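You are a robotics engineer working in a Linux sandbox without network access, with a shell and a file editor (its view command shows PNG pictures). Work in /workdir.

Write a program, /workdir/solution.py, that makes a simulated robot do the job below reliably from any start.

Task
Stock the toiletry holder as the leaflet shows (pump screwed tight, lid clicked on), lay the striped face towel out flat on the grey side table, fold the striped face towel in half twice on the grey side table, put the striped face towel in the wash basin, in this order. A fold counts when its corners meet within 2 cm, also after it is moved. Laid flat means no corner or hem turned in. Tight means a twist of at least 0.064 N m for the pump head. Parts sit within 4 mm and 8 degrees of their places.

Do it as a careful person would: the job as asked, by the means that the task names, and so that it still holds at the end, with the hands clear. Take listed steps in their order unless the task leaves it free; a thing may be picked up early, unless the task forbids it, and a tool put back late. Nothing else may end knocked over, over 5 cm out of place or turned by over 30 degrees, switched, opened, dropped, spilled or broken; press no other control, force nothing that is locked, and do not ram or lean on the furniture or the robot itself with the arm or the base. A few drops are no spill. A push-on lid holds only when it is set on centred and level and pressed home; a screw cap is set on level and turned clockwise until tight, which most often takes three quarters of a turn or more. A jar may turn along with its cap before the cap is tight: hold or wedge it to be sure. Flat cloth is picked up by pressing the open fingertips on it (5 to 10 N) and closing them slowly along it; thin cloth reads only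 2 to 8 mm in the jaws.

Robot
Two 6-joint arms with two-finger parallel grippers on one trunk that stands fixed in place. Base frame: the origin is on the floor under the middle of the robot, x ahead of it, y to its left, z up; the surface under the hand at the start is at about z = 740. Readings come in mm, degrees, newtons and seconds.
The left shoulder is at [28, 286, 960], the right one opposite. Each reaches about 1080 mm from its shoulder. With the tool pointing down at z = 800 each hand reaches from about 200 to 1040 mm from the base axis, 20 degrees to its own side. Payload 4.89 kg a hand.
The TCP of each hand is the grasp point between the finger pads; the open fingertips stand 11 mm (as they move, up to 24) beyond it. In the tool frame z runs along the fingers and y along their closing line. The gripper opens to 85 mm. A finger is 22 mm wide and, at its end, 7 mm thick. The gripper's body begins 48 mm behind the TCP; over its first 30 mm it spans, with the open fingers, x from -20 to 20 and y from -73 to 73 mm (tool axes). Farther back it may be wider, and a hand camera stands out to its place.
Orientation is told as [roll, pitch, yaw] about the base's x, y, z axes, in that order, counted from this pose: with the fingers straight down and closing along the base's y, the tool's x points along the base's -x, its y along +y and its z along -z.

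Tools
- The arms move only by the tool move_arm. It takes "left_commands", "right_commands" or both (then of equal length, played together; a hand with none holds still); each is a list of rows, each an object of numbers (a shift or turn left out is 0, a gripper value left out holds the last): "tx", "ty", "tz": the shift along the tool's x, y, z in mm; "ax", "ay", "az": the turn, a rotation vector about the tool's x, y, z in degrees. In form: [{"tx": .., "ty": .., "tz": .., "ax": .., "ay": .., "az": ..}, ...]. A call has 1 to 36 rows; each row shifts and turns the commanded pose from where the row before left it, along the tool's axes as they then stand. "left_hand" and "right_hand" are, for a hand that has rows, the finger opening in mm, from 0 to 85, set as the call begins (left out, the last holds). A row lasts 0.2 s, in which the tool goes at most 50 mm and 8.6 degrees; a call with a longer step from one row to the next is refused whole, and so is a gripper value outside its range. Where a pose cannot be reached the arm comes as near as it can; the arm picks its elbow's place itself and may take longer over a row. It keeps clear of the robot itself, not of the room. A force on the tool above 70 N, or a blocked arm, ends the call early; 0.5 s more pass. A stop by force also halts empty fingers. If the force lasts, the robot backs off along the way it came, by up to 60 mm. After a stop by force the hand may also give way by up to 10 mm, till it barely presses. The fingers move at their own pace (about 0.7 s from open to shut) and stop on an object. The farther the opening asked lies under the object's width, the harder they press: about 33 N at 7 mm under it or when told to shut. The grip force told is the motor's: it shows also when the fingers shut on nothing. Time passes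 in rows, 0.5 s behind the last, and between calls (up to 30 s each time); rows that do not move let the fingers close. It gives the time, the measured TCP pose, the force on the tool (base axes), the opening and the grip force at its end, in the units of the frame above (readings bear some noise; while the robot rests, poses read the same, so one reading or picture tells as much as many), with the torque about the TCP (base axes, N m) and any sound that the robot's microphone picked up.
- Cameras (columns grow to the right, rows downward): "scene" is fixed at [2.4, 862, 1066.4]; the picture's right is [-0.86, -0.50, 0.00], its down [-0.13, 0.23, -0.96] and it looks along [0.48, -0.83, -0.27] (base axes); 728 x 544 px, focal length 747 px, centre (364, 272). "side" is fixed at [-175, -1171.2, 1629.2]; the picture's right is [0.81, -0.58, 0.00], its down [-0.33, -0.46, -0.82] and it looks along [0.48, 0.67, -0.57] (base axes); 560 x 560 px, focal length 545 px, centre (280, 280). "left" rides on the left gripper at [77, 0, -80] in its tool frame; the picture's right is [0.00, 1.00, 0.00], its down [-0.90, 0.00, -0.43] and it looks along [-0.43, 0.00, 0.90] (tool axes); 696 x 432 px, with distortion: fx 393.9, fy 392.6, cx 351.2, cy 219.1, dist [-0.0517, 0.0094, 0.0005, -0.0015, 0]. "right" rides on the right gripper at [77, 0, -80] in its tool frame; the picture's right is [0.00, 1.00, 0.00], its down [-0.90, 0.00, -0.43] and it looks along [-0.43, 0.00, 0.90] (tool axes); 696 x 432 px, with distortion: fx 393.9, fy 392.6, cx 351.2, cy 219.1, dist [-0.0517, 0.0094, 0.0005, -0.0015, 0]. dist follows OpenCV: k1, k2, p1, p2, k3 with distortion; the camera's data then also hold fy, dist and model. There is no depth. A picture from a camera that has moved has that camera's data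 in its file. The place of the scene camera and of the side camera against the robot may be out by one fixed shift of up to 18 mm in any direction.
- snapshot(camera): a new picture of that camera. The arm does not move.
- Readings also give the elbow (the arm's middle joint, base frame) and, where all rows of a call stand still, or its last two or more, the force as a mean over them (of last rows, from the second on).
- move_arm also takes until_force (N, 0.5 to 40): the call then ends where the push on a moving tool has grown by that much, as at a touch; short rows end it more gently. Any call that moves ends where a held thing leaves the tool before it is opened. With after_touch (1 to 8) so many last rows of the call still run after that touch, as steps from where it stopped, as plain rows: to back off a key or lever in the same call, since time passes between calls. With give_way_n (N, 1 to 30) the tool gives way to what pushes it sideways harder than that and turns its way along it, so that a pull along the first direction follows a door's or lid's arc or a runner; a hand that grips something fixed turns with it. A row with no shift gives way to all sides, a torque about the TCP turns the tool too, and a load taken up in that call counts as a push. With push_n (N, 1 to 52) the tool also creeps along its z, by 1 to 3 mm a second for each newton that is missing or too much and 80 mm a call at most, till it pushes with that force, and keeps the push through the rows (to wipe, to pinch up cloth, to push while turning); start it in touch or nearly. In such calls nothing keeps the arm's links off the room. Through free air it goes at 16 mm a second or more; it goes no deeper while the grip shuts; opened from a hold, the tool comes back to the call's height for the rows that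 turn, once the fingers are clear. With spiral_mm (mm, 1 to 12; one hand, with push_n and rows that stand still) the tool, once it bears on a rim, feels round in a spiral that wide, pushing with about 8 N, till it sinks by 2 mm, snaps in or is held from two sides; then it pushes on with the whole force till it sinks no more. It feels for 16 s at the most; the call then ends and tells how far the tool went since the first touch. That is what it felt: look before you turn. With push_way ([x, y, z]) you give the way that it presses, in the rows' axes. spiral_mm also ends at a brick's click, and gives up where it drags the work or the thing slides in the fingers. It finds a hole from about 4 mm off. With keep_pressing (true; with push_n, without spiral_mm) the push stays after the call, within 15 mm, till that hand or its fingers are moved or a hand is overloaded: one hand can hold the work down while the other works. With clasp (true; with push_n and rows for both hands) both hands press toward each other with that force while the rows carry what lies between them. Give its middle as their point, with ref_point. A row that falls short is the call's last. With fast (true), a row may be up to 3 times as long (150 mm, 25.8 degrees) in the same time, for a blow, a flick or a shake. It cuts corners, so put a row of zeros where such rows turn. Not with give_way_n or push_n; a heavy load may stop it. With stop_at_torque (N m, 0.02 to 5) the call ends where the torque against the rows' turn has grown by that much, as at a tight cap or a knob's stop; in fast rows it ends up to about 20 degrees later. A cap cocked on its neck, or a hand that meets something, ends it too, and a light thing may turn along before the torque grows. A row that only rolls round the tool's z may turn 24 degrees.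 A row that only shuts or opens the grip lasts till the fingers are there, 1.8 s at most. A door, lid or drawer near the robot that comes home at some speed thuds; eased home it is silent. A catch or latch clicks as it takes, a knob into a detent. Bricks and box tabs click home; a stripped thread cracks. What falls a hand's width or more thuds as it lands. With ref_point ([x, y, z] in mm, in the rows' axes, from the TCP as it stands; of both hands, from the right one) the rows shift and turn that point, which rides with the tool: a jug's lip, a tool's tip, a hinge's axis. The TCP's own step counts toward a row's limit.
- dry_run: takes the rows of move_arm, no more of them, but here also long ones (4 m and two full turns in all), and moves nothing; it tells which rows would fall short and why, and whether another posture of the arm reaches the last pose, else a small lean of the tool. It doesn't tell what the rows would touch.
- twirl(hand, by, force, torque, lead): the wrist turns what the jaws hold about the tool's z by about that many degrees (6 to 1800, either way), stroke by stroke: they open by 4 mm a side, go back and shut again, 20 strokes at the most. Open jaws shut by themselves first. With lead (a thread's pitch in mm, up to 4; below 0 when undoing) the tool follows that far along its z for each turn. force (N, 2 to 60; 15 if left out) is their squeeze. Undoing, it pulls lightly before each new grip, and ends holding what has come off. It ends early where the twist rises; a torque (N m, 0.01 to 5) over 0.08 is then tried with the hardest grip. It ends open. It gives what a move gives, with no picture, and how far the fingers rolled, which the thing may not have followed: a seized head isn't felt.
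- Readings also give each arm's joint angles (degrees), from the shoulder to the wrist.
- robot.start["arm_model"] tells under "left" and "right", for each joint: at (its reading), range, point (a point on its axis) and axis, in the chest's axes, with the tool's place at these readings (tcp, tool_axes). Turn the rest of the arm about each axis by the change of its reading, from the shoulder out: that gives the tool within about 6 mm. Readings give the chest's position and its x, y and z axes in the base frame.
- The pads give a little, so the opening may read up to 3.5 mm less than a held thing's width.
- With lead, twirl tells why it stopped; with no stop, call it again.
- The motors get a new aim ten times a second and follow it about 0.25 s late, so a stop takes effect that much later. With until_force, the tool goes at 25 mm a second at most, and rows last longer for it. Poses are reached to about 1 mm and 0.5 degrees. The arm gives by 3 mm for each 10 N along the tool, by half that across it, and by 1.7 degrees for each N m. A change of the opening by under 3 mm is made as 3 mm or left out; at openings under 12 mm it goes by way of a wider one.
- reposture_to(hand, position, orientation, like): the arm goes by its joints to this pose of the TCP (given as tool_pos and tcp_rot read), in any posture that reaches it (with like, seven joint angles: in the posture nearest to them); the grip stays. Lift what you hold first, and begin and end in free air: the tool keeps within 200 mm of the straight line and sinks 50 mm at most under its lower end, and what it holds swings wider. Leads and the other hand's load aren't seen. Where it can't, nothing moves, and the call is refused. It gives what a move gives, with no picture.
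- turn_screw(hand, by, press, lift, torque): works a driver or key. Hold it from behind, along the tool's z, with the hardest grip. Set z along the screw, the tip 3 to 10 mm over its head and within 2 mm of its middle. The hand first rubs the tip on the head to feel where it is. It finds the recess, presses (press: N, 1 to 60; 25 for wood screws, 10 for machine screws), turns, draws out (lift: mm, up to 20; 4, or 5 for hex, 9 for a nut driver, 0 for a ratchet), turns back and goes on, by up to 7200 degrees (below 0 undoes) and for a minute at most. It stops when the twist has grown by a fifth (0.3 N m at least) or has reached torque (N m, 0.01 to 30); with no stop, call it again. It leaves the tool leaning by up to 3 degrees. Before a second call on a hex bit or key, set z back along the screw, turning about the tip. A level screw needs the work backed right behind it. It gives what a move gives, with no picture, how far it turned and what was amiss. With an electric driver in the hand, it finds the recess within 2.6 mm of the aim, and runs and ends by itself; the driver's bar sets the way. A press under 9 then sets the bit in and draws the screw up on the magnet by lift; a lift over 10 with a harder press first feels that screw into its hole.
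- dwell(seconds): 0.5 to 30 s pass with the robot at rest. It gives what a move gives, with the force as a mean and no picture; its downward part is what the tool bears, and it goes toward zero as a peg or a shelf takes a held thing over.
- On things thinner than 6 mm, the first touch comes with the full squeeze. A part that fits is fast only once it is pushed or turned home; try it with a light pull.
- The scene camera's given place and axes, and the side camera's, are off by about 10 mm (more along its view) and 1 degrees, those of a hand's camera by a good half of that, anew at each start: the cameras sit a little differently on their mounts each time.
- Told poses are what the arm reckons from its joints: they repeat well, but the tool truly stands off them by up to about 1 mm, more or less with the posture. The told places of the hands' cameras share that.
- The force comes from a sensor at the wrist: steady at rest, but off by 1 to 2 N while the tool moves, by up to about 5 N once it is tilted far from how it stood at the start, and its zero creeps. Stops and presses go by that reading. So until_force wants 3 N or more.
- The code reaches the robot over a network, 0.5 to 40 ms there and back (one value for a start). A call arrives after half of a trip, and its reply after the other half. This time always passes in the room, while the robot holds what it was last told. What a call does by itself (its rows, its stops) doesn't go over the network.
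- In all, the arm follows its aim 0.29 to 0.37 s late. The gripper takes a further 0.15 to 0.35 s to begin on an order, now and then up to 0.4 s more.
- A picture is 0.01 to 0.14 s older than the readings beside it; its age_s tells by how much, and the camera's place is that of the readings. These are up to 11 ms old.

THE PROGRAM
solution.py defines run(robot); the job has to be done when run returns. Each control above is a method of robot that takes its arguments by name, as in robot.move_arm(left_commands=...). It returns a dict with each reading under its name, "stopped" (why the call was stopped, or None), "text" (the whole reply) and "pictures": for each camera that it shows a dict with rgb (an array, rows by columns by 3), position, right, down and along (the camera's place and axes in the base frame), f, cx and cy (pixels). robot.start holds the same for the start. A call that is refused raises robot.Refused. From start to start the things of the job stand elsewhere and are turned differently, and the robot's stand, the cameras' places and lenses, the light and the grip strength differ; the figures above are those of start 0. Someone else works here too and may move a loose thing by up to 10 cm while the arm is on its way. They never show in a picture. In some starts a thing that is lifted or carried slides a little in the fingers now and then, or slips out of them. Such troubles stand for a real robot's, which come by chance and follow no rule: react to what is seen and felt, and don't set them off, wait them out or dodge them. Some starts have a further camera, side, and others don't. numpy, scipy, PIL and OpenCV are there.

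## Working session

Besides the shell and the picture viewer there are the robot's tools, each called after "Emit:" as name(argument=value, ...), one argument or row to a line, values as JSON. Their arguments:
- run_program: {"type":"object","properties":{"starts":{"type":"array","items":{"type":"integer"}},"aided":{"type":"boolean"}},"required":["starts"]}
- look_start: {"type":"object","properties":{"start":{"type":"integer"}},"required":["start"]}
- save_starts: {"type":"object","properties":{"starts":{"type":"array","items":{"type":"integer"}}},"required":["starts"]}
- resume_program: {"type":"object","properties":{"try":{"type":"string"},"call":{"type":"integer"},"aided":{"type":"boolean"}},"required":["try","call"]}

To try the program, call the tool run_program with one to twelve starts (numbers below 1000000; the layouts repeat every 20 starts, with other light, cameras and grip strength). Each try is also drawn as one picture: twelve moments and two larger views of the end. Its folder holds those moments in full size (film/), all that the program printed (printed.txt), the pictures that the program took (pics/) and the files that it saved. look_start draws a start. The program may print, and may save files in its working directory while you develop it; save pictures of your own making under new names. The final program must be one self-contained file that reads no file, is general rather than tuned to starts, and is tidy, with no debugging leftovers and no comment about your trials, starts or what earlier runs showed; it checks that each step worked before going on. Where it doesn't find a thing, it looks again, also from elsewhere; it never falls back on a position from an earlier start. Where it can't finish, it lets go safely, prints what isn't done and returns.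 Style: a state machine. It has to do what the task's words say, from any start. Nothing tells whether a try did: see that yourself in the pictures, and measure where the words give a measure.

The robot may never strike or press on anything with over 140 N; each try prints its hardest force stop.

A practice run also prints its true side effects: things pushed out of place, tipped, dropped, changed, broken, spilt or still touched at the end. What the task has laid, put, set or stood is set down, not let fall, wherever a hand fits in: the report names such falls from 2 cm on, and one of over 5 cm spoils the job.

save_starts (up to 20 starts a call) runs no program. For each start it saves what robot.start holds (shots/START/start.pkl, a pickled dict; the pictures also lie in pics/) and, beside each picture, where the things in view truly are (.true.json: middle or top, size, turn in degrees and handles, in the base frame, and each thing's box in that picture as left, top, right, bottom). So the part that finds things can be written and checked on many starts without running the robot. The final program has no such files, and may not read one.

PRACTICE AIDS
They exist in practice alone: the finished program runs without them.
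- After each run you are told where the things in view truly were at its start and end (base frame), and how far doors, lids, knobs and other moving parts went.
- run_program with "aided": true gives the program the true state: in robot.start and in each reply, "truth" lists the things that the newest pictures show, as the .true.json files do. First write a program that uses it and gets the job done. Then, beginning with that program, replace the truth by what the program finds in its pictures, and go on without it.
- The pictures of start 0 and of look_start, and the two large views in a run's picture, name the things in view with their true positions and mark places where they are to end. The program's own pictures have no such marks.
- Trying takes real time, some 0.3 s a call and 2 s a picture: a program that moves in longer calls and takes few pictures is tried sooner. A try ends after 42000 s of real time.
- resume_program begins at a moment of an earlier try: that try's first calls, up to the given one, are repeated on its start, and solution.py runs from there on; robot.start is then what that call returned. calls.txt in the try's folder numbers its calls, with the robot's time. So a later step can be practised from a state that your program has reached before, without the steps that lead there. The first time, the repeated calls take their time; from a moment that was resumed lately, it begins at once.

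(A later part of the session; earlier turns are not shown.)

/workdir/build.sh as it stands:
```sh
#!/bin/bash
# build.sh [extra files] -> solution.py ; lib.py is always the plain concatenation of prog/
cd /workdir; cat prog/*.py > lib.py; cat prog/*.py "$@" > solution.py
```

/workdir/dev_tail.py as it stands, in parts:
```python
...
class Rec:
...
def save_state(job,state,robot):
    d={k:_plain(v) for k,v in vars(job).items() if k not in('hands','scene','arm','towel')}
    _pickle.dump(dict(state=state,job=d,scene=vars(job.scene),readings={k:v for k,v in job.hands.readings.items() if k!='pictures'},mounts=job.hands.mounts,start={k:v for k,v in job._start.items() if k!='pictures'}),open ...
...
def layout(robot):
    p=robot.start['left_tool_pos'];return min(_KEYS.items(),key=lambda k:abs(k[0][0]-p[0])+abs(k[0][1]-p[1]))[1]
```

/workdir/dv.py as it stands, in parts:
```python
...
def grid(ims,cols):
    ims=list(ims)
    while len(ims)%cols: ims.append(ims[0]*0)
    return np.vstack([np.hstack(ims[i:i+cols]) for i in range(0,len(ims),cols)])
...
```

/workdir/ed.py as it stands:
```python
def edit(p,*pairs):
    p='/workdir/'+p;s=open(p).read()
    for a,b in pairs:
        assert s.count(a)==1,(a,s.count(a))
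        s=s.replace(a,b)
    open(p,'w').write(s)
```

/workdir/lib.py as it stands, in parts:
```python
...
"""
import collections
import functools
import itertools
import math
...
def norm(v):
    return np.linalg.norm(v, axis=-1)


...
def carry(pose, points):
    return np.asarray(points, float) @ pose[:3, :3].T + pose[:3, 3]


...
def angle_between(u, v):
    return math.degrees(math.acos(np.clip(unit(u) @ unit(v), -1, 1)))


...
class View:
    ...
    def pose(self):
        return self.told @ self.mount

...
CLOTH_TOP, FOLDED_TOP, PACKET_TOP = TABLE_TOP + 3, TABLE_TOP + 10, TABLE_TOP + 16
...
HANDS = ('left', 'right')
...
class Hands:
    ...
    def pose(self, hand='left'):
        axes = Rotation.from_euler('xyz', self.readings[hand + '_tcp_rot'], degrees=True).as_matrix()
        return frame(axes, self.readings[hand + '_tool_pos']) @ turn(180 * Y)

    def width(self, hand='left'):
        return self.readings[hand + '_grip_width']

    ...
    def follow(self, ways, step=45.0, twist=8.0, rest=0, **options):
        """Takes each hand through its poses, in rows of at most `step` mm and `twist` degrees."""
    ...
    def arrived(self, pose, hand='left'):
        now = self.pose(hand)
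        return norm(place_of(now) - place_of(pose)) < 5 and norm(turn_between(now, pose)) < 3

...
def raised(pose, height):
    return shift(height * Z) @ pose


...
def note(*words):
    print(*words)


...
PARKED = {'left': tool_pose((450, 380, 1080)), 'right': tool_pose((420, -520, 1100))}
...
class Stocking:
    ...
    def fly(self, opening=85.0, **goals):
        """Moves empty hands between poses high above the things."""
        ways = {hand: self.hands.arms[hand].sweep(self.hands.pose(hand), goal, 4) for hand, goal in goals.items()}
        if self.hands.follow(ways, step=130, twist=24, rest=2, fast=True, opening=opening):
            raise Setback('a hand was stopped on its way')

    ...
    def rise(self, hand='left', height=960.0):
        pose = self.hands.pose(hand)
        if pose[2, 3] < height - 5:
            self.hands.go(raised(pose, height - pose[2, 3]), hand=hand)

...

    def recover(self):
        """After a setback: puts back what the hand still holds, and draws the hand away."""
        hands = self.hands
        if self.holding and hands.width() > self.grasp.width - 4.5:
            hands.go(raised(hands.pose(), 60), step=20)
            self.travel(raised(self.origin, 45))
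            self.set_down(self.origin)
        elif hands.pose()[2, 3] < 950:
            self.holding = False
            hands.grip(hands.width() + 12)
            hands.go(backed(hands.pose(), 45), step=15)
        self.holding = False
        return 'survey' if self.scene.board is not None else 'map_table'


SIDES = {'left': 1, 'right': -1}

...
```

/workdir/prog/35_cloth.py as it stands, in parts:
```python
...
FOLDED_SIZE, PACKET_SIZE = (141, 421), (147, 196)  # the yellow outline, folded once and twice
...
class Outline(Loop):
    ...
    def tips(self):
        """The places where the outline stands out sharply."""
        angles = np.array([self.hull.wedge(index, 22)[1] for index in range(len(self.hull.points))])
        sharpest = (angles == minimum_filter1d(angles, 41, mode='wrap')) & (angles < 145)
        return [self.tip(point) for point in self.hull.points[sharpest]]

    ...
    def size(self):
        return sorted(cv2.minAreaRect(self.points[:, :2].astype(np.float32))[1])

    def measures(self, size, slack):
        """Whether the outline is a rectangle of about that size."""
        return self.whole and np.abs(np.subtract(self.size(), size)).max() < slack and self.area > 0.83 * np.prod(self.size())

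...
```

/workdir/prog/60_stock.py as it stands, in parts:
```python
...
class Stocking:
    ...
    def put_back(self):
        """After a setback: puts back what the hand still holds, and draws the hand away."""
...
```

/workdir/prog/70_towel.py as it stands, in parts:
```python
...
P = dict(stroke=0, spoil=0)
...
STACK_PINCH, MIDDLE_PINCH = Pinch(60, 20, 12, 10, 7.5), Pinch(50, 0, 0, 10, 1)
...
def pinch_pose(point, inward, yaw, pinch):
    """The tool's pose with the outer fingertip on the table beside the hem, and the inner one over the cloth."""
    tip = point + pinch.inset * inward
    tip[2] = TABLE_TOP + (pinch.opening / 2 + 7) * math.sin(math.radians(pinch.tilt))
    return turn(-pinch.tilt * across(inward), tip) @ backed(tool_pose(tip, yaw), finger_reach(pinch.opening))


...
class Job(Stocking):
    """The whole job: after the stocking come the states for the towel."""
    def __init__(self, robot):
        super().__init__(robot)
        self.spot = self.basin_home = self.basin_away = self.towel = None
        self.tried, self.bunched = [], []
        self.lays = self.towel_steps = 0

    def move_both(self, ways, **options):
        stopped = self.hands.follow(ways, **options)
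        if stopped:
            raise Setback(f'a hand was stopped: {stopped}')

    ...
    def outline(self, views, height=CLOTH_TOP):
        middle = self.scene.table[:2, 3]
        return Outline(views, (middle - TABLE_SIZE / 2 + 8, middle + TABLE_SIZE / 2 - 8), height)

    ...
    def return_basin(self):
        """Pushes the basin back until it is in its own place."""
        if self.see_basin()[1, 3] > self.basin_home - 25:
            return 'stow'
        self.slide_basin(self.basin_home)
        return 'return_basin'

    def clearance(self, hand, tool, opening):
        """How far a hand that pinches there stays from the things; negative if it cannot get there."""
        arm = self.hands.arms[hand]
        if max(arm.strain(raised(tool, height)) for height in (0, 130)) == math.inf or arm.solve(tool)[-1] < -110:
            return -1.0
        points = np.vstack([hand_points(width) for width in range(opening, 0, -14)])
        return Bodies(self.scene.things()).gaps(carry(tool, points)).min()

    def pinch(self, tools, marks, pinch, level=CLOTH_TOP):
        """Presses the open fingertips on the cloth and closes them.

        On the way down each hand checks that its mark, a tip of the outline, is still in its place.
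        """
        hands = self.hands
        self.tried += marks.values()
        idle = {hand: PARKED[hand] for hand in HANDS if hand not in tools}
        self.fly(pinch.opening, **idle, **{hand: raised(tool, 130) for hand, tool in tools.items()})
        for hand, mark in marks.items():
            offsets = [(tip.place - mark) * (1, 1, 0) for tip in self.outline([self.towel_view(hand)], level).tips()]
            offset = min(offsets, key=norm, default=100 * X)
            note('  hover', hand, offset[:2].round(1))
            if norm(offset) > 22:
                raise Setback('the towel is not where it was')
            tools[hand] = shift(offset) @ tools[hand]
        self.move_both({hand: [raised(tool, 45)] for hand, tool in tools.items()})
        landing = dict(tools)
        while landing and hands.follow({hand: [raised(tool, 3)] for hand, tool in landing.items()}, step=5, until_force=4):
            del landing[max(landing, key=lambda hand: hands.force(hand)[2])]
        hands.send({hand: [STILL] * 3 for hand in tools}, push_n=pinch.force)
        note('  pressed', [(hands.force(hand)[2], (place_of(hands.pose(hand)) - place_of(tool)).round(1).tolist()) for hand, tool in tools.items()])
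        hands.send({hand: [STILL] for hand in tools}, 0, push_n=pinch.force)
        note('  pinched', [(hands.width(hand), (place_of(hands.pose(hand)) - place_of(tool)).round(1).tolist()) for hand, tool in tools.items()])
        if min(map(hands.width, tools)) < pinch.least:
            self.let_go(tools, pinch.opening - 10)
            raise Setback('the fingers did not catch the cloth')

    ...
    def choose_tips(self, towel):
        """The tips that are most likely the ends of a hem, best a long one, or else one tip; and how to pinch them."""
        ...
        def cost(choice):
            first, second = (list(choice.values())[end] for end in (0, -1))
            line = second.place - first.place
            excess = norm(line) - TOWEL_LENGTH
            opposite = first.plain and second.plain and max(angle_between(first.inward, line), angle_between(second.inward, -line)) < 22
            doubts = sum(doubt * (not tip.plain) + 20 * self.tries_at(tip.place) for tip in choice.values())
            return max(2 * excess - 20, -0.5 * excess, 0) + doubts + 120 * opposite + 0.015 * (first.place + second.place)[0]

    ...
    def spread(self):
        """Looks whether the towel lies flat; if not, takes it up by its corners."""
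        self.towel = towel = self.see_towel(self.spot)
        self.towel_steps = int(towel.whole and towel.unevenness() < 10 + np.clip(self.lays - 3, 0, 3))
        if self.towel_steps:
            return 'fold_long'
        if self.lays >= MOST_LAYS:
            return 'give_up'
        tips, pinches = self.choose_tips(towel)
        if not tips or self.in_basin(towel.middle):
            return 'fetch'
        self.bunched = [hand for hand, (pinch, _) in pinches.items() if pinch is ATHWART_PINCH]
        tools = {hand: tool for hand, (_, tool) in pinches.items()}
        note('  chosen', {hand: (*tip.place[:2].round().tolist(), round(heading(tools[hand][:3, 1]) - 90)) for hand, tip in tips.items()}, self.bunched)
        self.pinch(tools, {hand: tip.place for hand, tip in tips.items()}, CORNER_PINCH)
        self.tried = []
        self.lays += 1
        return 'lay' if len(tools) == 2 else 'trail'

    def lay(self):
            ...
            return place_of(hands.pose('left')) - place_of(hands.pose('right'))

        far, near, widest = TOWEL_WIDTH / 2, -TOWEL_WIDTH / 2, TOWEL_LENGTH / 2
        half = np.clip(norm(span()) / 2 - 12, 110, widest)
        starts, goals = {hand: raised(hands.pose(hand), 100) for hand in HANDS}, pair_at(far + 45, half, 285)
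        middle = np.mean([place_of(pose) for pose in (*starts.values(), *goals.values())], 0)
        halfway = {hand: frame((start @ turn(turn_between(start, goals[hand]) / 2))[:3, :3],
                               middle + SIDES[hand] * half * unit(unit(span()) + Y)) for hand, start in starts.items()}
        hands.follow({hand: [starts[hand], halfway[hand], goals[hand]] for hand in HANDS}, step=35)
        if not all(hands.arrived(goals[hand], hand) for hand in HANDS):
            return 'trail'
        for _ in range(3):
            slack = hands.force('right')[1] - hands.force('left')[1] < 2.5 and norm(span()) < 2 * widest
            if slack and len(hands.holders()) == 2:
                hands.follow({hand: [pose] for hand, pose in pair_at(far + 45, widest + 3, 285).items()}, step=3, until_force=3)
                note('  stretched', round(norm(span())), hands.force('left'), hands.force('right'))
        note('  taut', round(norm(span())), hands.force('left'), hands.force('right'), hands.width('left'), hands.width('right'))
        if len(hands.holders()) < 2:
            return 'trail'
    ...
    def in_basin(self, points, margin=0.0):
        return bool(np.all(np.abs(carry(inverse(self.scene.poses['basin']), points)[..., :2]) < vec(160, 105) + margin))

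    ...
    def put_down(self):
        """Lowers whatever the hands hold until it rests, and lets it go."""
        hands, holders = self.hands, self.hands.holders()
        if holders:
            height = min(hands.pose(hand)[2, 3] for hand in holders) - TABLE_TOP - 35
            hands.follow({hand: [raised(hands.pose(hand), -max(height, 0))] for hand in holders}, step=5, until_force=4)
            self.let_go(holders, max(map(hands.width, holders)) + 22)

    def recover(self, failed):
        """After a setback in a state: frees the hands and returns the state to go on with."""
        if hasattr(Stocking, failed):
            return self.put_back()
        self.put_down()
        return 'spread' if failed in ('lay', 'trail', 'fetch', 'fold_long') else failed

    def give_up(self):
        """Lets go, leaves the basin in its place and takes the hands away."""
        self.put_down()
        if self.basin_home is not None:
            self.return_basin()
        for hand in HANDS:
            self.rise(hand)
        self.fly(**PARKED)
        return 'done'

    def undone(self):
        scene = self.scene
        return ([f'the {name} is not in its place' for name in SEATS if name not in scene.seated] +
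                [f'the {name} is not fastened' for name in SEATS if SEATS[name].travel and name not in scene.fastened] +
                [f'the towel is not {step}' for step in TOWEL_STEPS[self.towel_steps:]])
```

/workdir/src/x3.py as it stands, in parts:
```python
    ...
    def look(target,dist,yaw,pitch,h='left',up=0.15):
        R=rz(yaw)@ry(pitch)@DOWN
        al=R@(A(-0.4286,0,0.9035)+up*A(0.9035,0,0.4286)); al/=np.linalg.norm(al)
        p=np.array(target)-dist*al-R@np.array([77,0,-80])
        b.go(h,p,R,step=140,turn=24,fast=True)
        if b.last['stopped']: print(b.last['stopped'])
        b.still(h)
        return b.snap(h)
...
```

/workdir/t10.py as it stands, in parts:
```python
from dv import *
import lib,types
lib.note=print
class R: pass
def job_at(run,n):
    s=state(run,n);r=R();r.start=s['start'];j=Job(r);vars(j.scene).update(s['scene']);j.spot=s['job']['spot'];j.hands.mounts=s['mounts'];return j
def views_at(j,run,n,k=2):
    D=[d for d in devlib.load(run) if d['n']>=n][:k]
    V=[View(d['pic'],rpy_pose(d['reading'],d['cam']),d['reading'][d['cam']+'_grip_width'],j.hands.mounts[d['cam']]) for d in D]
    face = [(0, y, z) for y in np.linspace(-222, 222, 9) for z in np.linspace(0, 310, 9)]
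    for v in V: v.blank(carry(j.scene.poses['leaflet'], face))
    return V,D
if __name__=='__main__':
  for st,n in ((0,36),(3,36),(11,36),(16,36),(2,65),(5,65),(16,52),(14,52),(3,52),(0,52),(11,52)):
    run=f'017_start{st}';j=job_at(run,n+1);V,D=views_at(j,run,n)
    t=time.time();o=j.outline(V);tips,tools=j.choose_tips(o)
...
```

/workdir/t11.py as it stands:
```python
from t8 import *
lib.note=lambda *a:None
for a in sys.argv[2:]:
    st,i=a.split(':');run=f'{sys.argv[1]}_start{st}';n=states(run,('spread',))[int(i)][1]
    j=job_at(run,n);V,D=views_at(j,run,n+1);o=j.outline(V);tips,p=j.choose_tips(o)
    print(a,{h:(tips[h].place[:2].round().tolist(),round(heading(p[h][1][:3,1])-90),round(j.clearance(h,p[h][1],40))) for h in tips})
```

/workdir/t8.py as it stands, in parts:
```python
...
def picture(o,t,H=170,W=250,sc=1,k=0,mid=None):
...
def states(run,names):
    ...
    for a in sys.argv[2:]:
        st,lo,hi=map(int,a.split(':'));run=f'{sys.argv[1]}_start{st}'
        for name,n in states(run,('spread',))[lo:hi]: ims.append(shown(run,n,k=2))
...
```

```bash
cd /workdir; export OMP_NUM_THREADS=1 OPENBLAS_NUM_THREADS=1; cat > prog/80_run.py <<'E'


# ---------------------------------------------------------------------------------------------
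# Running the states
# ---------------------------------------------------------------------------------------------

MOST_STATES = 300
MOST_SETBACKS = 12  # in one state, with one part


def run(robot):
    job, state, setbacks = Job(robot), 'map_table', collections.Counter()
    for _ in range(MOST_STATES):
        try:
            state = getattr(job, state)()
        except Exception as trouble:  # a setback, a refused call, or a picture that makes no sense
            print(f'{state}: {trouble}')
            if state != 'recover':
                job.failed = state
            state = 'recover'
            setbacks[job.failed, job.part] += 1
        if state in ('done', 'stuck') or max(setbacks.values(), default=0) > MOST_SETBACKS:
            break
    if state == 'done':
        print('The job is done.')
        return
    for step in (job.put_down, job.restore_basin, job.park):
        with contextlib.suppress(Exception):
            step()
    print('Not done: ' + '; '.join(job.undone()) + '.')
E
python - <<'E'
from ed import edit
edit('prog/00_head.py',("import collections\n","import collections\nimport contextlib\n"))
edit('prog/70_towel.py',
("self.spot = self.basin_home = self.basin_away = self.towel = None","self.spot = self.basin_home = self.basin_away = self.towel = self.failed = None"),
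("return 'give_up'","return 'stuck'"),
("""    def recover(self, failed):
        \"\"\"After a setback in a state: frees the hands and returns the state to go on with.\"\"\"
        if hasattr(Stocking, failed):
            return self.put_back()
        self.put_down()
        return 'spread' if failed in ('lay', 'trail', 'fetch', 'fold_long') else failed

    def give_up(self):
        \"\"\"Lets go, leaves the basin in its place and takes the hands away.\"\"\"
        self.put_down()
        if self.basin_home is not None:
            self.return_basin()
        for hand in HANDS:
            self.rise(hand)
        self.fly(**PARKED)
        return 'done'
""","""    def recover(self):
        \"\"\"After a setback: frees the hands, and goes on with a state that begins with a look.\"\"\"
        if hasattr(Stocking, self.failed):
            return self.put_back()
        self.put_down()
        return 'make_room' if self.failed in ('lay', 'trail', 'fetch', 'fold_long') else self.failed

    def restore_basin(self):
        if self.basin_home is not None:
            self.return_basin()

    def park(self):
        for hand in HANDS:
            self.rise(hand)
        self.fly(**PARKED)
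"""),
("""        hands.follow({hand: [starts[hand], halfway[hand], goals[hand]] for hand in HANDS}, step=35)
        if not all(hands.arrived(goals[hand], hand) for hand in HANDS):
""","""        if hands.follow({hand: [starts[hand], halfway[hand], goals[hand]] for hand in HANDS}, step=35):
"""),
("self.move_both({hand: [raised(tool, 45)] for hand, tool in tools.items()})","self.move_both({hand: [raised(tool, 45 if marks else 100)] for hand, tool in tools.items()})"),
)
E
cat > x.py <<'E'
def corners_now(job):
    t=[t for t in job.hands.readings.get('truth') or [] if t['name']=='striped face towel']
    return (np.array(t[0]['own_corners']),t[0].get('lies_open')) if t else (None,None)
def report(job,label):
    c,o=corners_now(job)
    if c is None: return 0
    s=max(norm(a[:2]-b[:2]) for a in c for b in c);s3=max(norm(a-b) for a in c for b in c)
    if s<70:
        m=c.mean(0);tip=carry(job.hands.pose('right'),(0,0,24.5))
        note('  >>',f'{label:10s}','w',job.hands.width('right'),'mid',m.round().astype(int),'-tip',(m-tip).round().astype(int),'|',' '.join(str((p-m).round().astype(int)) for p in c),'spread',round(s),round(s3))
    else: note('  >>',label,' '.join(f'({p[0]:.0f},{p[1]:.0f},{p[2]-740:.0f})' for p in c),'spread',round(s),o)
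    return s
STATES='map_table survey take bring seat put_aside screw press map_towel make_room spread lay trail fetch fold_long fold_short return_basin stow finish recover'.split()
def _wrap(name):
    f=getattr(Job,name)
    def g(job):
        robot=job.hands.robot
        if not hasattr(job,'_start'): job._start={k:v for k,v in robot.start.items() if k!='pictures'}
        save_state(job,name,robot);note('==',name,job.part,robot.n,job.hands.readings['time'])
        try: nxt=f(job)
        except Setback as e: note('!!',e);raise
        except Exception: note('!!',_tb.format_exc());raise
        if name in('lay','trail','fetch','fold_long','fold_short','stow','finish'): report(job,name)
        if SKIP and nxt in('take','screw','press'): nxt='map_towel'
        return nxt
    setattr(Job,name,g)
for _n in STATES: _wrap(_n)
_run=run
SKIP=False
E
cat > xv.py <<'E'
def run(robot):
    k=layout(robot)
    P.update(stroke=1 if k in(0,6,13,18,11,15) else 2,spoil=k in(0,10))
    _run(Rec(robot))
E
./build.sh dev_tail.py x.py xv.py; python -m pyflakes lib.py 2>/dev/null | head; python -c "import solution"; cat > t22.py <<'E'
from t8 import *
lib.note=print
run='026_start10'
n=states(run,('finish',))[0][1];j=job_at(run,n);V,D=views_at(j,run,n+1,1);o=j.outline(V,PACKET_TOP+4)
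print(o.size(),o.measures(PACKET_SIZE,22),j.in_basin(o.points,10),j.in_basin(o.middle),o.core,o.middle)
tools = [pinch_pose(o.core, X, yaw, MIDDLE_PINCH) for yaw in (90, -90, 45, -45, 0)]
print([j.clearance('right',raised(t,8),50) for t in tools])
for name,h,size in(('fold_short',FOLDED_TOP,FOLDED_SIZE),('stow',PACKET_TOP,PACKET_SIZE)):
    n=states(run,(name,))[0][1];j=job_at(run,n);V,D=views_at(j,run,n+1,2);o=j.outline(V,h);print(o.size(),o.measures(size,13),j.in_basin(o.middle))
    if name=='stow': print(j.choose_tips(o)[0])
print(j.undone())
E
python t22.py; python t11.py 026 0:0 11:0 4:0 2:1 3:2
```

```text
[154.8910369873047, 204.447021484375] True True True [ 553.5 -288.5  760. ] [ 576.36 -288.5   760.  ]
[np.float64(25.0), np.float64(25.0), np.float64(25.0), np.float64(25.0), np.float64(24.71989631676637)]
[142.96119689941406, 422.63580322265625] True False
[150.1806182861328, 193.80593872070312] True False
  tips [(405.0, 4.0, 44, True), (555.0, 19.0, 150, False), (549.0, 190.0, -143, False), (414.0, 193.0, -44, False)]
{'left': Tip(place=array([549.09, 190.28, 756.  ]), inward=array([-0.79, -0.61,  0.  ]), plain=False), 'right': Tip(place=array([405.24,   4.21, 756.  ]), inward=array([ 0.71,  0.7 , -0.  ]), plain=True)}
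['the bottle is not in its place', 'the pump is not in its place', 'the dish is not in its place', 'the soap is not in its place', 'the beaker is not in its place', 'the lid is not in its place', 'the pump is not fastened', 'the lid is not fastened', 'the towel is not laid out flat', 'the towel is not folded once', 'the towel is not folded twice', 'the towel is not put in the basin']
0:0 {'left': ([434.0, 33.0], 23, 25), 'right': ([439.0, -205.0], -30, 25)}
11:0 {'left': ([371.0, 95.0], 37, 25), 'right': ([505.0, -144.0], -152, 25)}
4:0 {'left': ([508.0, 38.0], 29, 25), 'right': ([642.0, -200.0], -147, 25)}
2:1 {'left': ([311.0, -166.0], -258, 25), 'right': ([598.0, -222.0], -130, 25)}
3:2 {'left': ([408.0, 111.0], 3, 23), 'right': ([590.0, -227.0], -106, 25)}
```

```bash
cd /workdir; export OMP_NUM_THREADS=1 OPENBLAS_NUM_THREADS=1; for s in 0 3 1; do echo "-- $s"; grep -E "tips|chosen|hover|pinched \[|!!|stretched|taut" runs/026_start$s/notes.txt | head -9 | cut -c1-200; done; cat > t23.py <<'E'
from t8 import *
lib.note=lambda *a:None
ims=[]
for st in sys.argv[2:]:
    run=f'{sys.argv[1]}_start{st}';n=states(run,('spread',))[0][1]
    j=job_at(run,n);V,D=views_at(j,run,n+1);o=j.outline(V)
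    t=next((d['truth']['striped face towel'] for d in D if 'striped face towel' in d['truth']),None)
    im,U=picture(o,t,H=130,W=170,sc=1.4,k=1)
    ch,_=j.choose_tips(o)
    for tp in o.tips(): cv2.line(im,U(tp.place),U(tp.place+15*tp.inward),(0,0,255) if tp.plain else (0,0,0),1)
    for tp in ch.values(): cv2.circle(im,U(tp.place),8,(255,0,255),1)
    cv2.putText(im,run,(5,15),0,.5,(255,255,255));ims.append(im)
cv2.imwrite('v/a.png',grid(ims,4))
E
python t23.py 026 0 3 1 15 10 4 7 18
```

```text
-- 0
  tips [(439.0, -205.0, 60, False), (534.0, -223.0, 124, True), (585.0, -17.0, -128, False), (434.0, 33.0, -67, True), (389.0, -51.0, -10, False)]
  chosen {'left': (434.0, 33.0, 23), 'right': (439.0, -205.0, -30)} []
  hover left [ 2.1 -1.1]
  hover right [3. 0.]
  pinched [(2.9, [1.2, -1.5, -0.7]), (2.9, [0.3, 0.9, 4.2])]
  stretched 399 [-0.1 -2.6 -0.1] [1.2 1.9 0.1]
  taut 399 [-0.1 -2.6 -0.1] [1.2 1.9 0.1] 2.3 2.3
  tips [(472.0, -399.0, 114, True), (626.0, -9.0, -143, True), (352.0, 38.0, -48, True)]
  chosen {'left': (626.0, -9.0, -233), 'right': (472.0, -399.0, -126)} []
-- 3
  tips [(496.0, -155.0, 38, False), (616.0, -165.0, 133, False), (642.0, 38.0, -124, False), (505.0, 85.0, -69, True), (457.0, 4.0, -8, False)]
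  chosen {'left': (505.0, 85.0, 21), 'right': (616.0, -165.0, -137)} []
  hover left [ 2.4 -1. ]
  hover right [-0.4 -0.4]
  pinched [(2.7, [1.2, -1.1, -0.9]), (0.0, [0.2, 0.1, 5.6])]
!! a corner was missed
  tips [(618.0, -180.0, 133, True), (642.0, 41.0, -124, False), (502.0, 85.0, -67, True)]
  chosen {'left': (642.0, 41.0, -214), 'right': (618.0, -180.0, -137)} []
  hover left [-0.8 -0.3]
-- 1
  tips [(397.0, -216.0, 16, False), (507.0, -244.0, 119, False), (531.0, -22.0, -121, False), (373.0, -6.0, -53, True)]
  chosen {'left': (373.0, -6.0, 37), 'right': (507.0, -244.0, -151)} []
  hover left [ 0.7 -0.9]
  hover right [-1.4 -1.7]
  pinched [(2.4, [1.5, -1.5, -0.4]), (3.2, [-0.5, 0.9, -0.1])]
  taut 233 [-1.   0.2 -0.5] [-0.3  0.5 -0.3] 2.4 0.4
  tips [(591.0, -273.0, 84, False), (644.0, -233.0, 163, False), (621.0, 110.0, -129, False), (349.0, 62.0, -27, True)]
  chosen {'left': (349.0, 62.0, 63), 'right': (644.0, -233.0, 43)} []
  hover left [ 0.8 -0.4]
```

View /workdir/v/a.png

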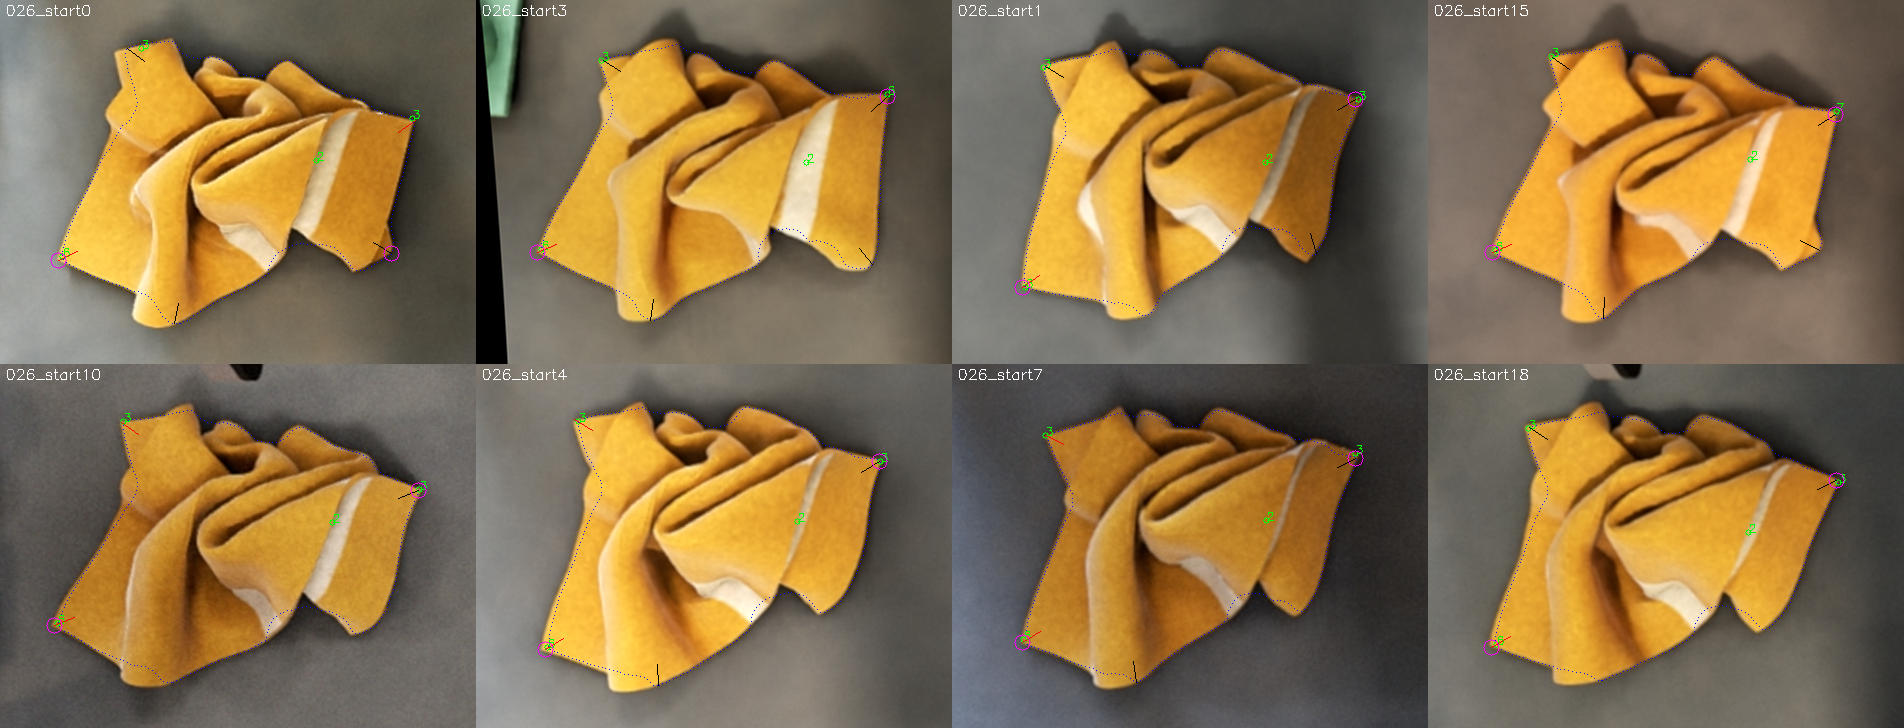

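```bash
cd /workdir; export OMP_NUM_THREADS=1 OPENBLAS_NUM_THREADS=1; python - <<'E'
from ed import edit
edit('prog/70_towel.py',
("""            opposite = first.plain and second.plain and max(angle_between(first.inward, line), angle_between(second.inward, -line)) < 22
""","""            facing = max(angle_between(first.inward, line), angle_between(second.inward, -line)) < 22
            opposite = first.plain and second.plain and facing and excess > -90
"""))
E
./build.sh dev_tail.py x.py xv.py; python t11.py 026 0:0
```

```text
0:0 {'left': ([434.0, 33.0], 23, 25), 'right': ([534.0, -223.0], -146, 25)}
```

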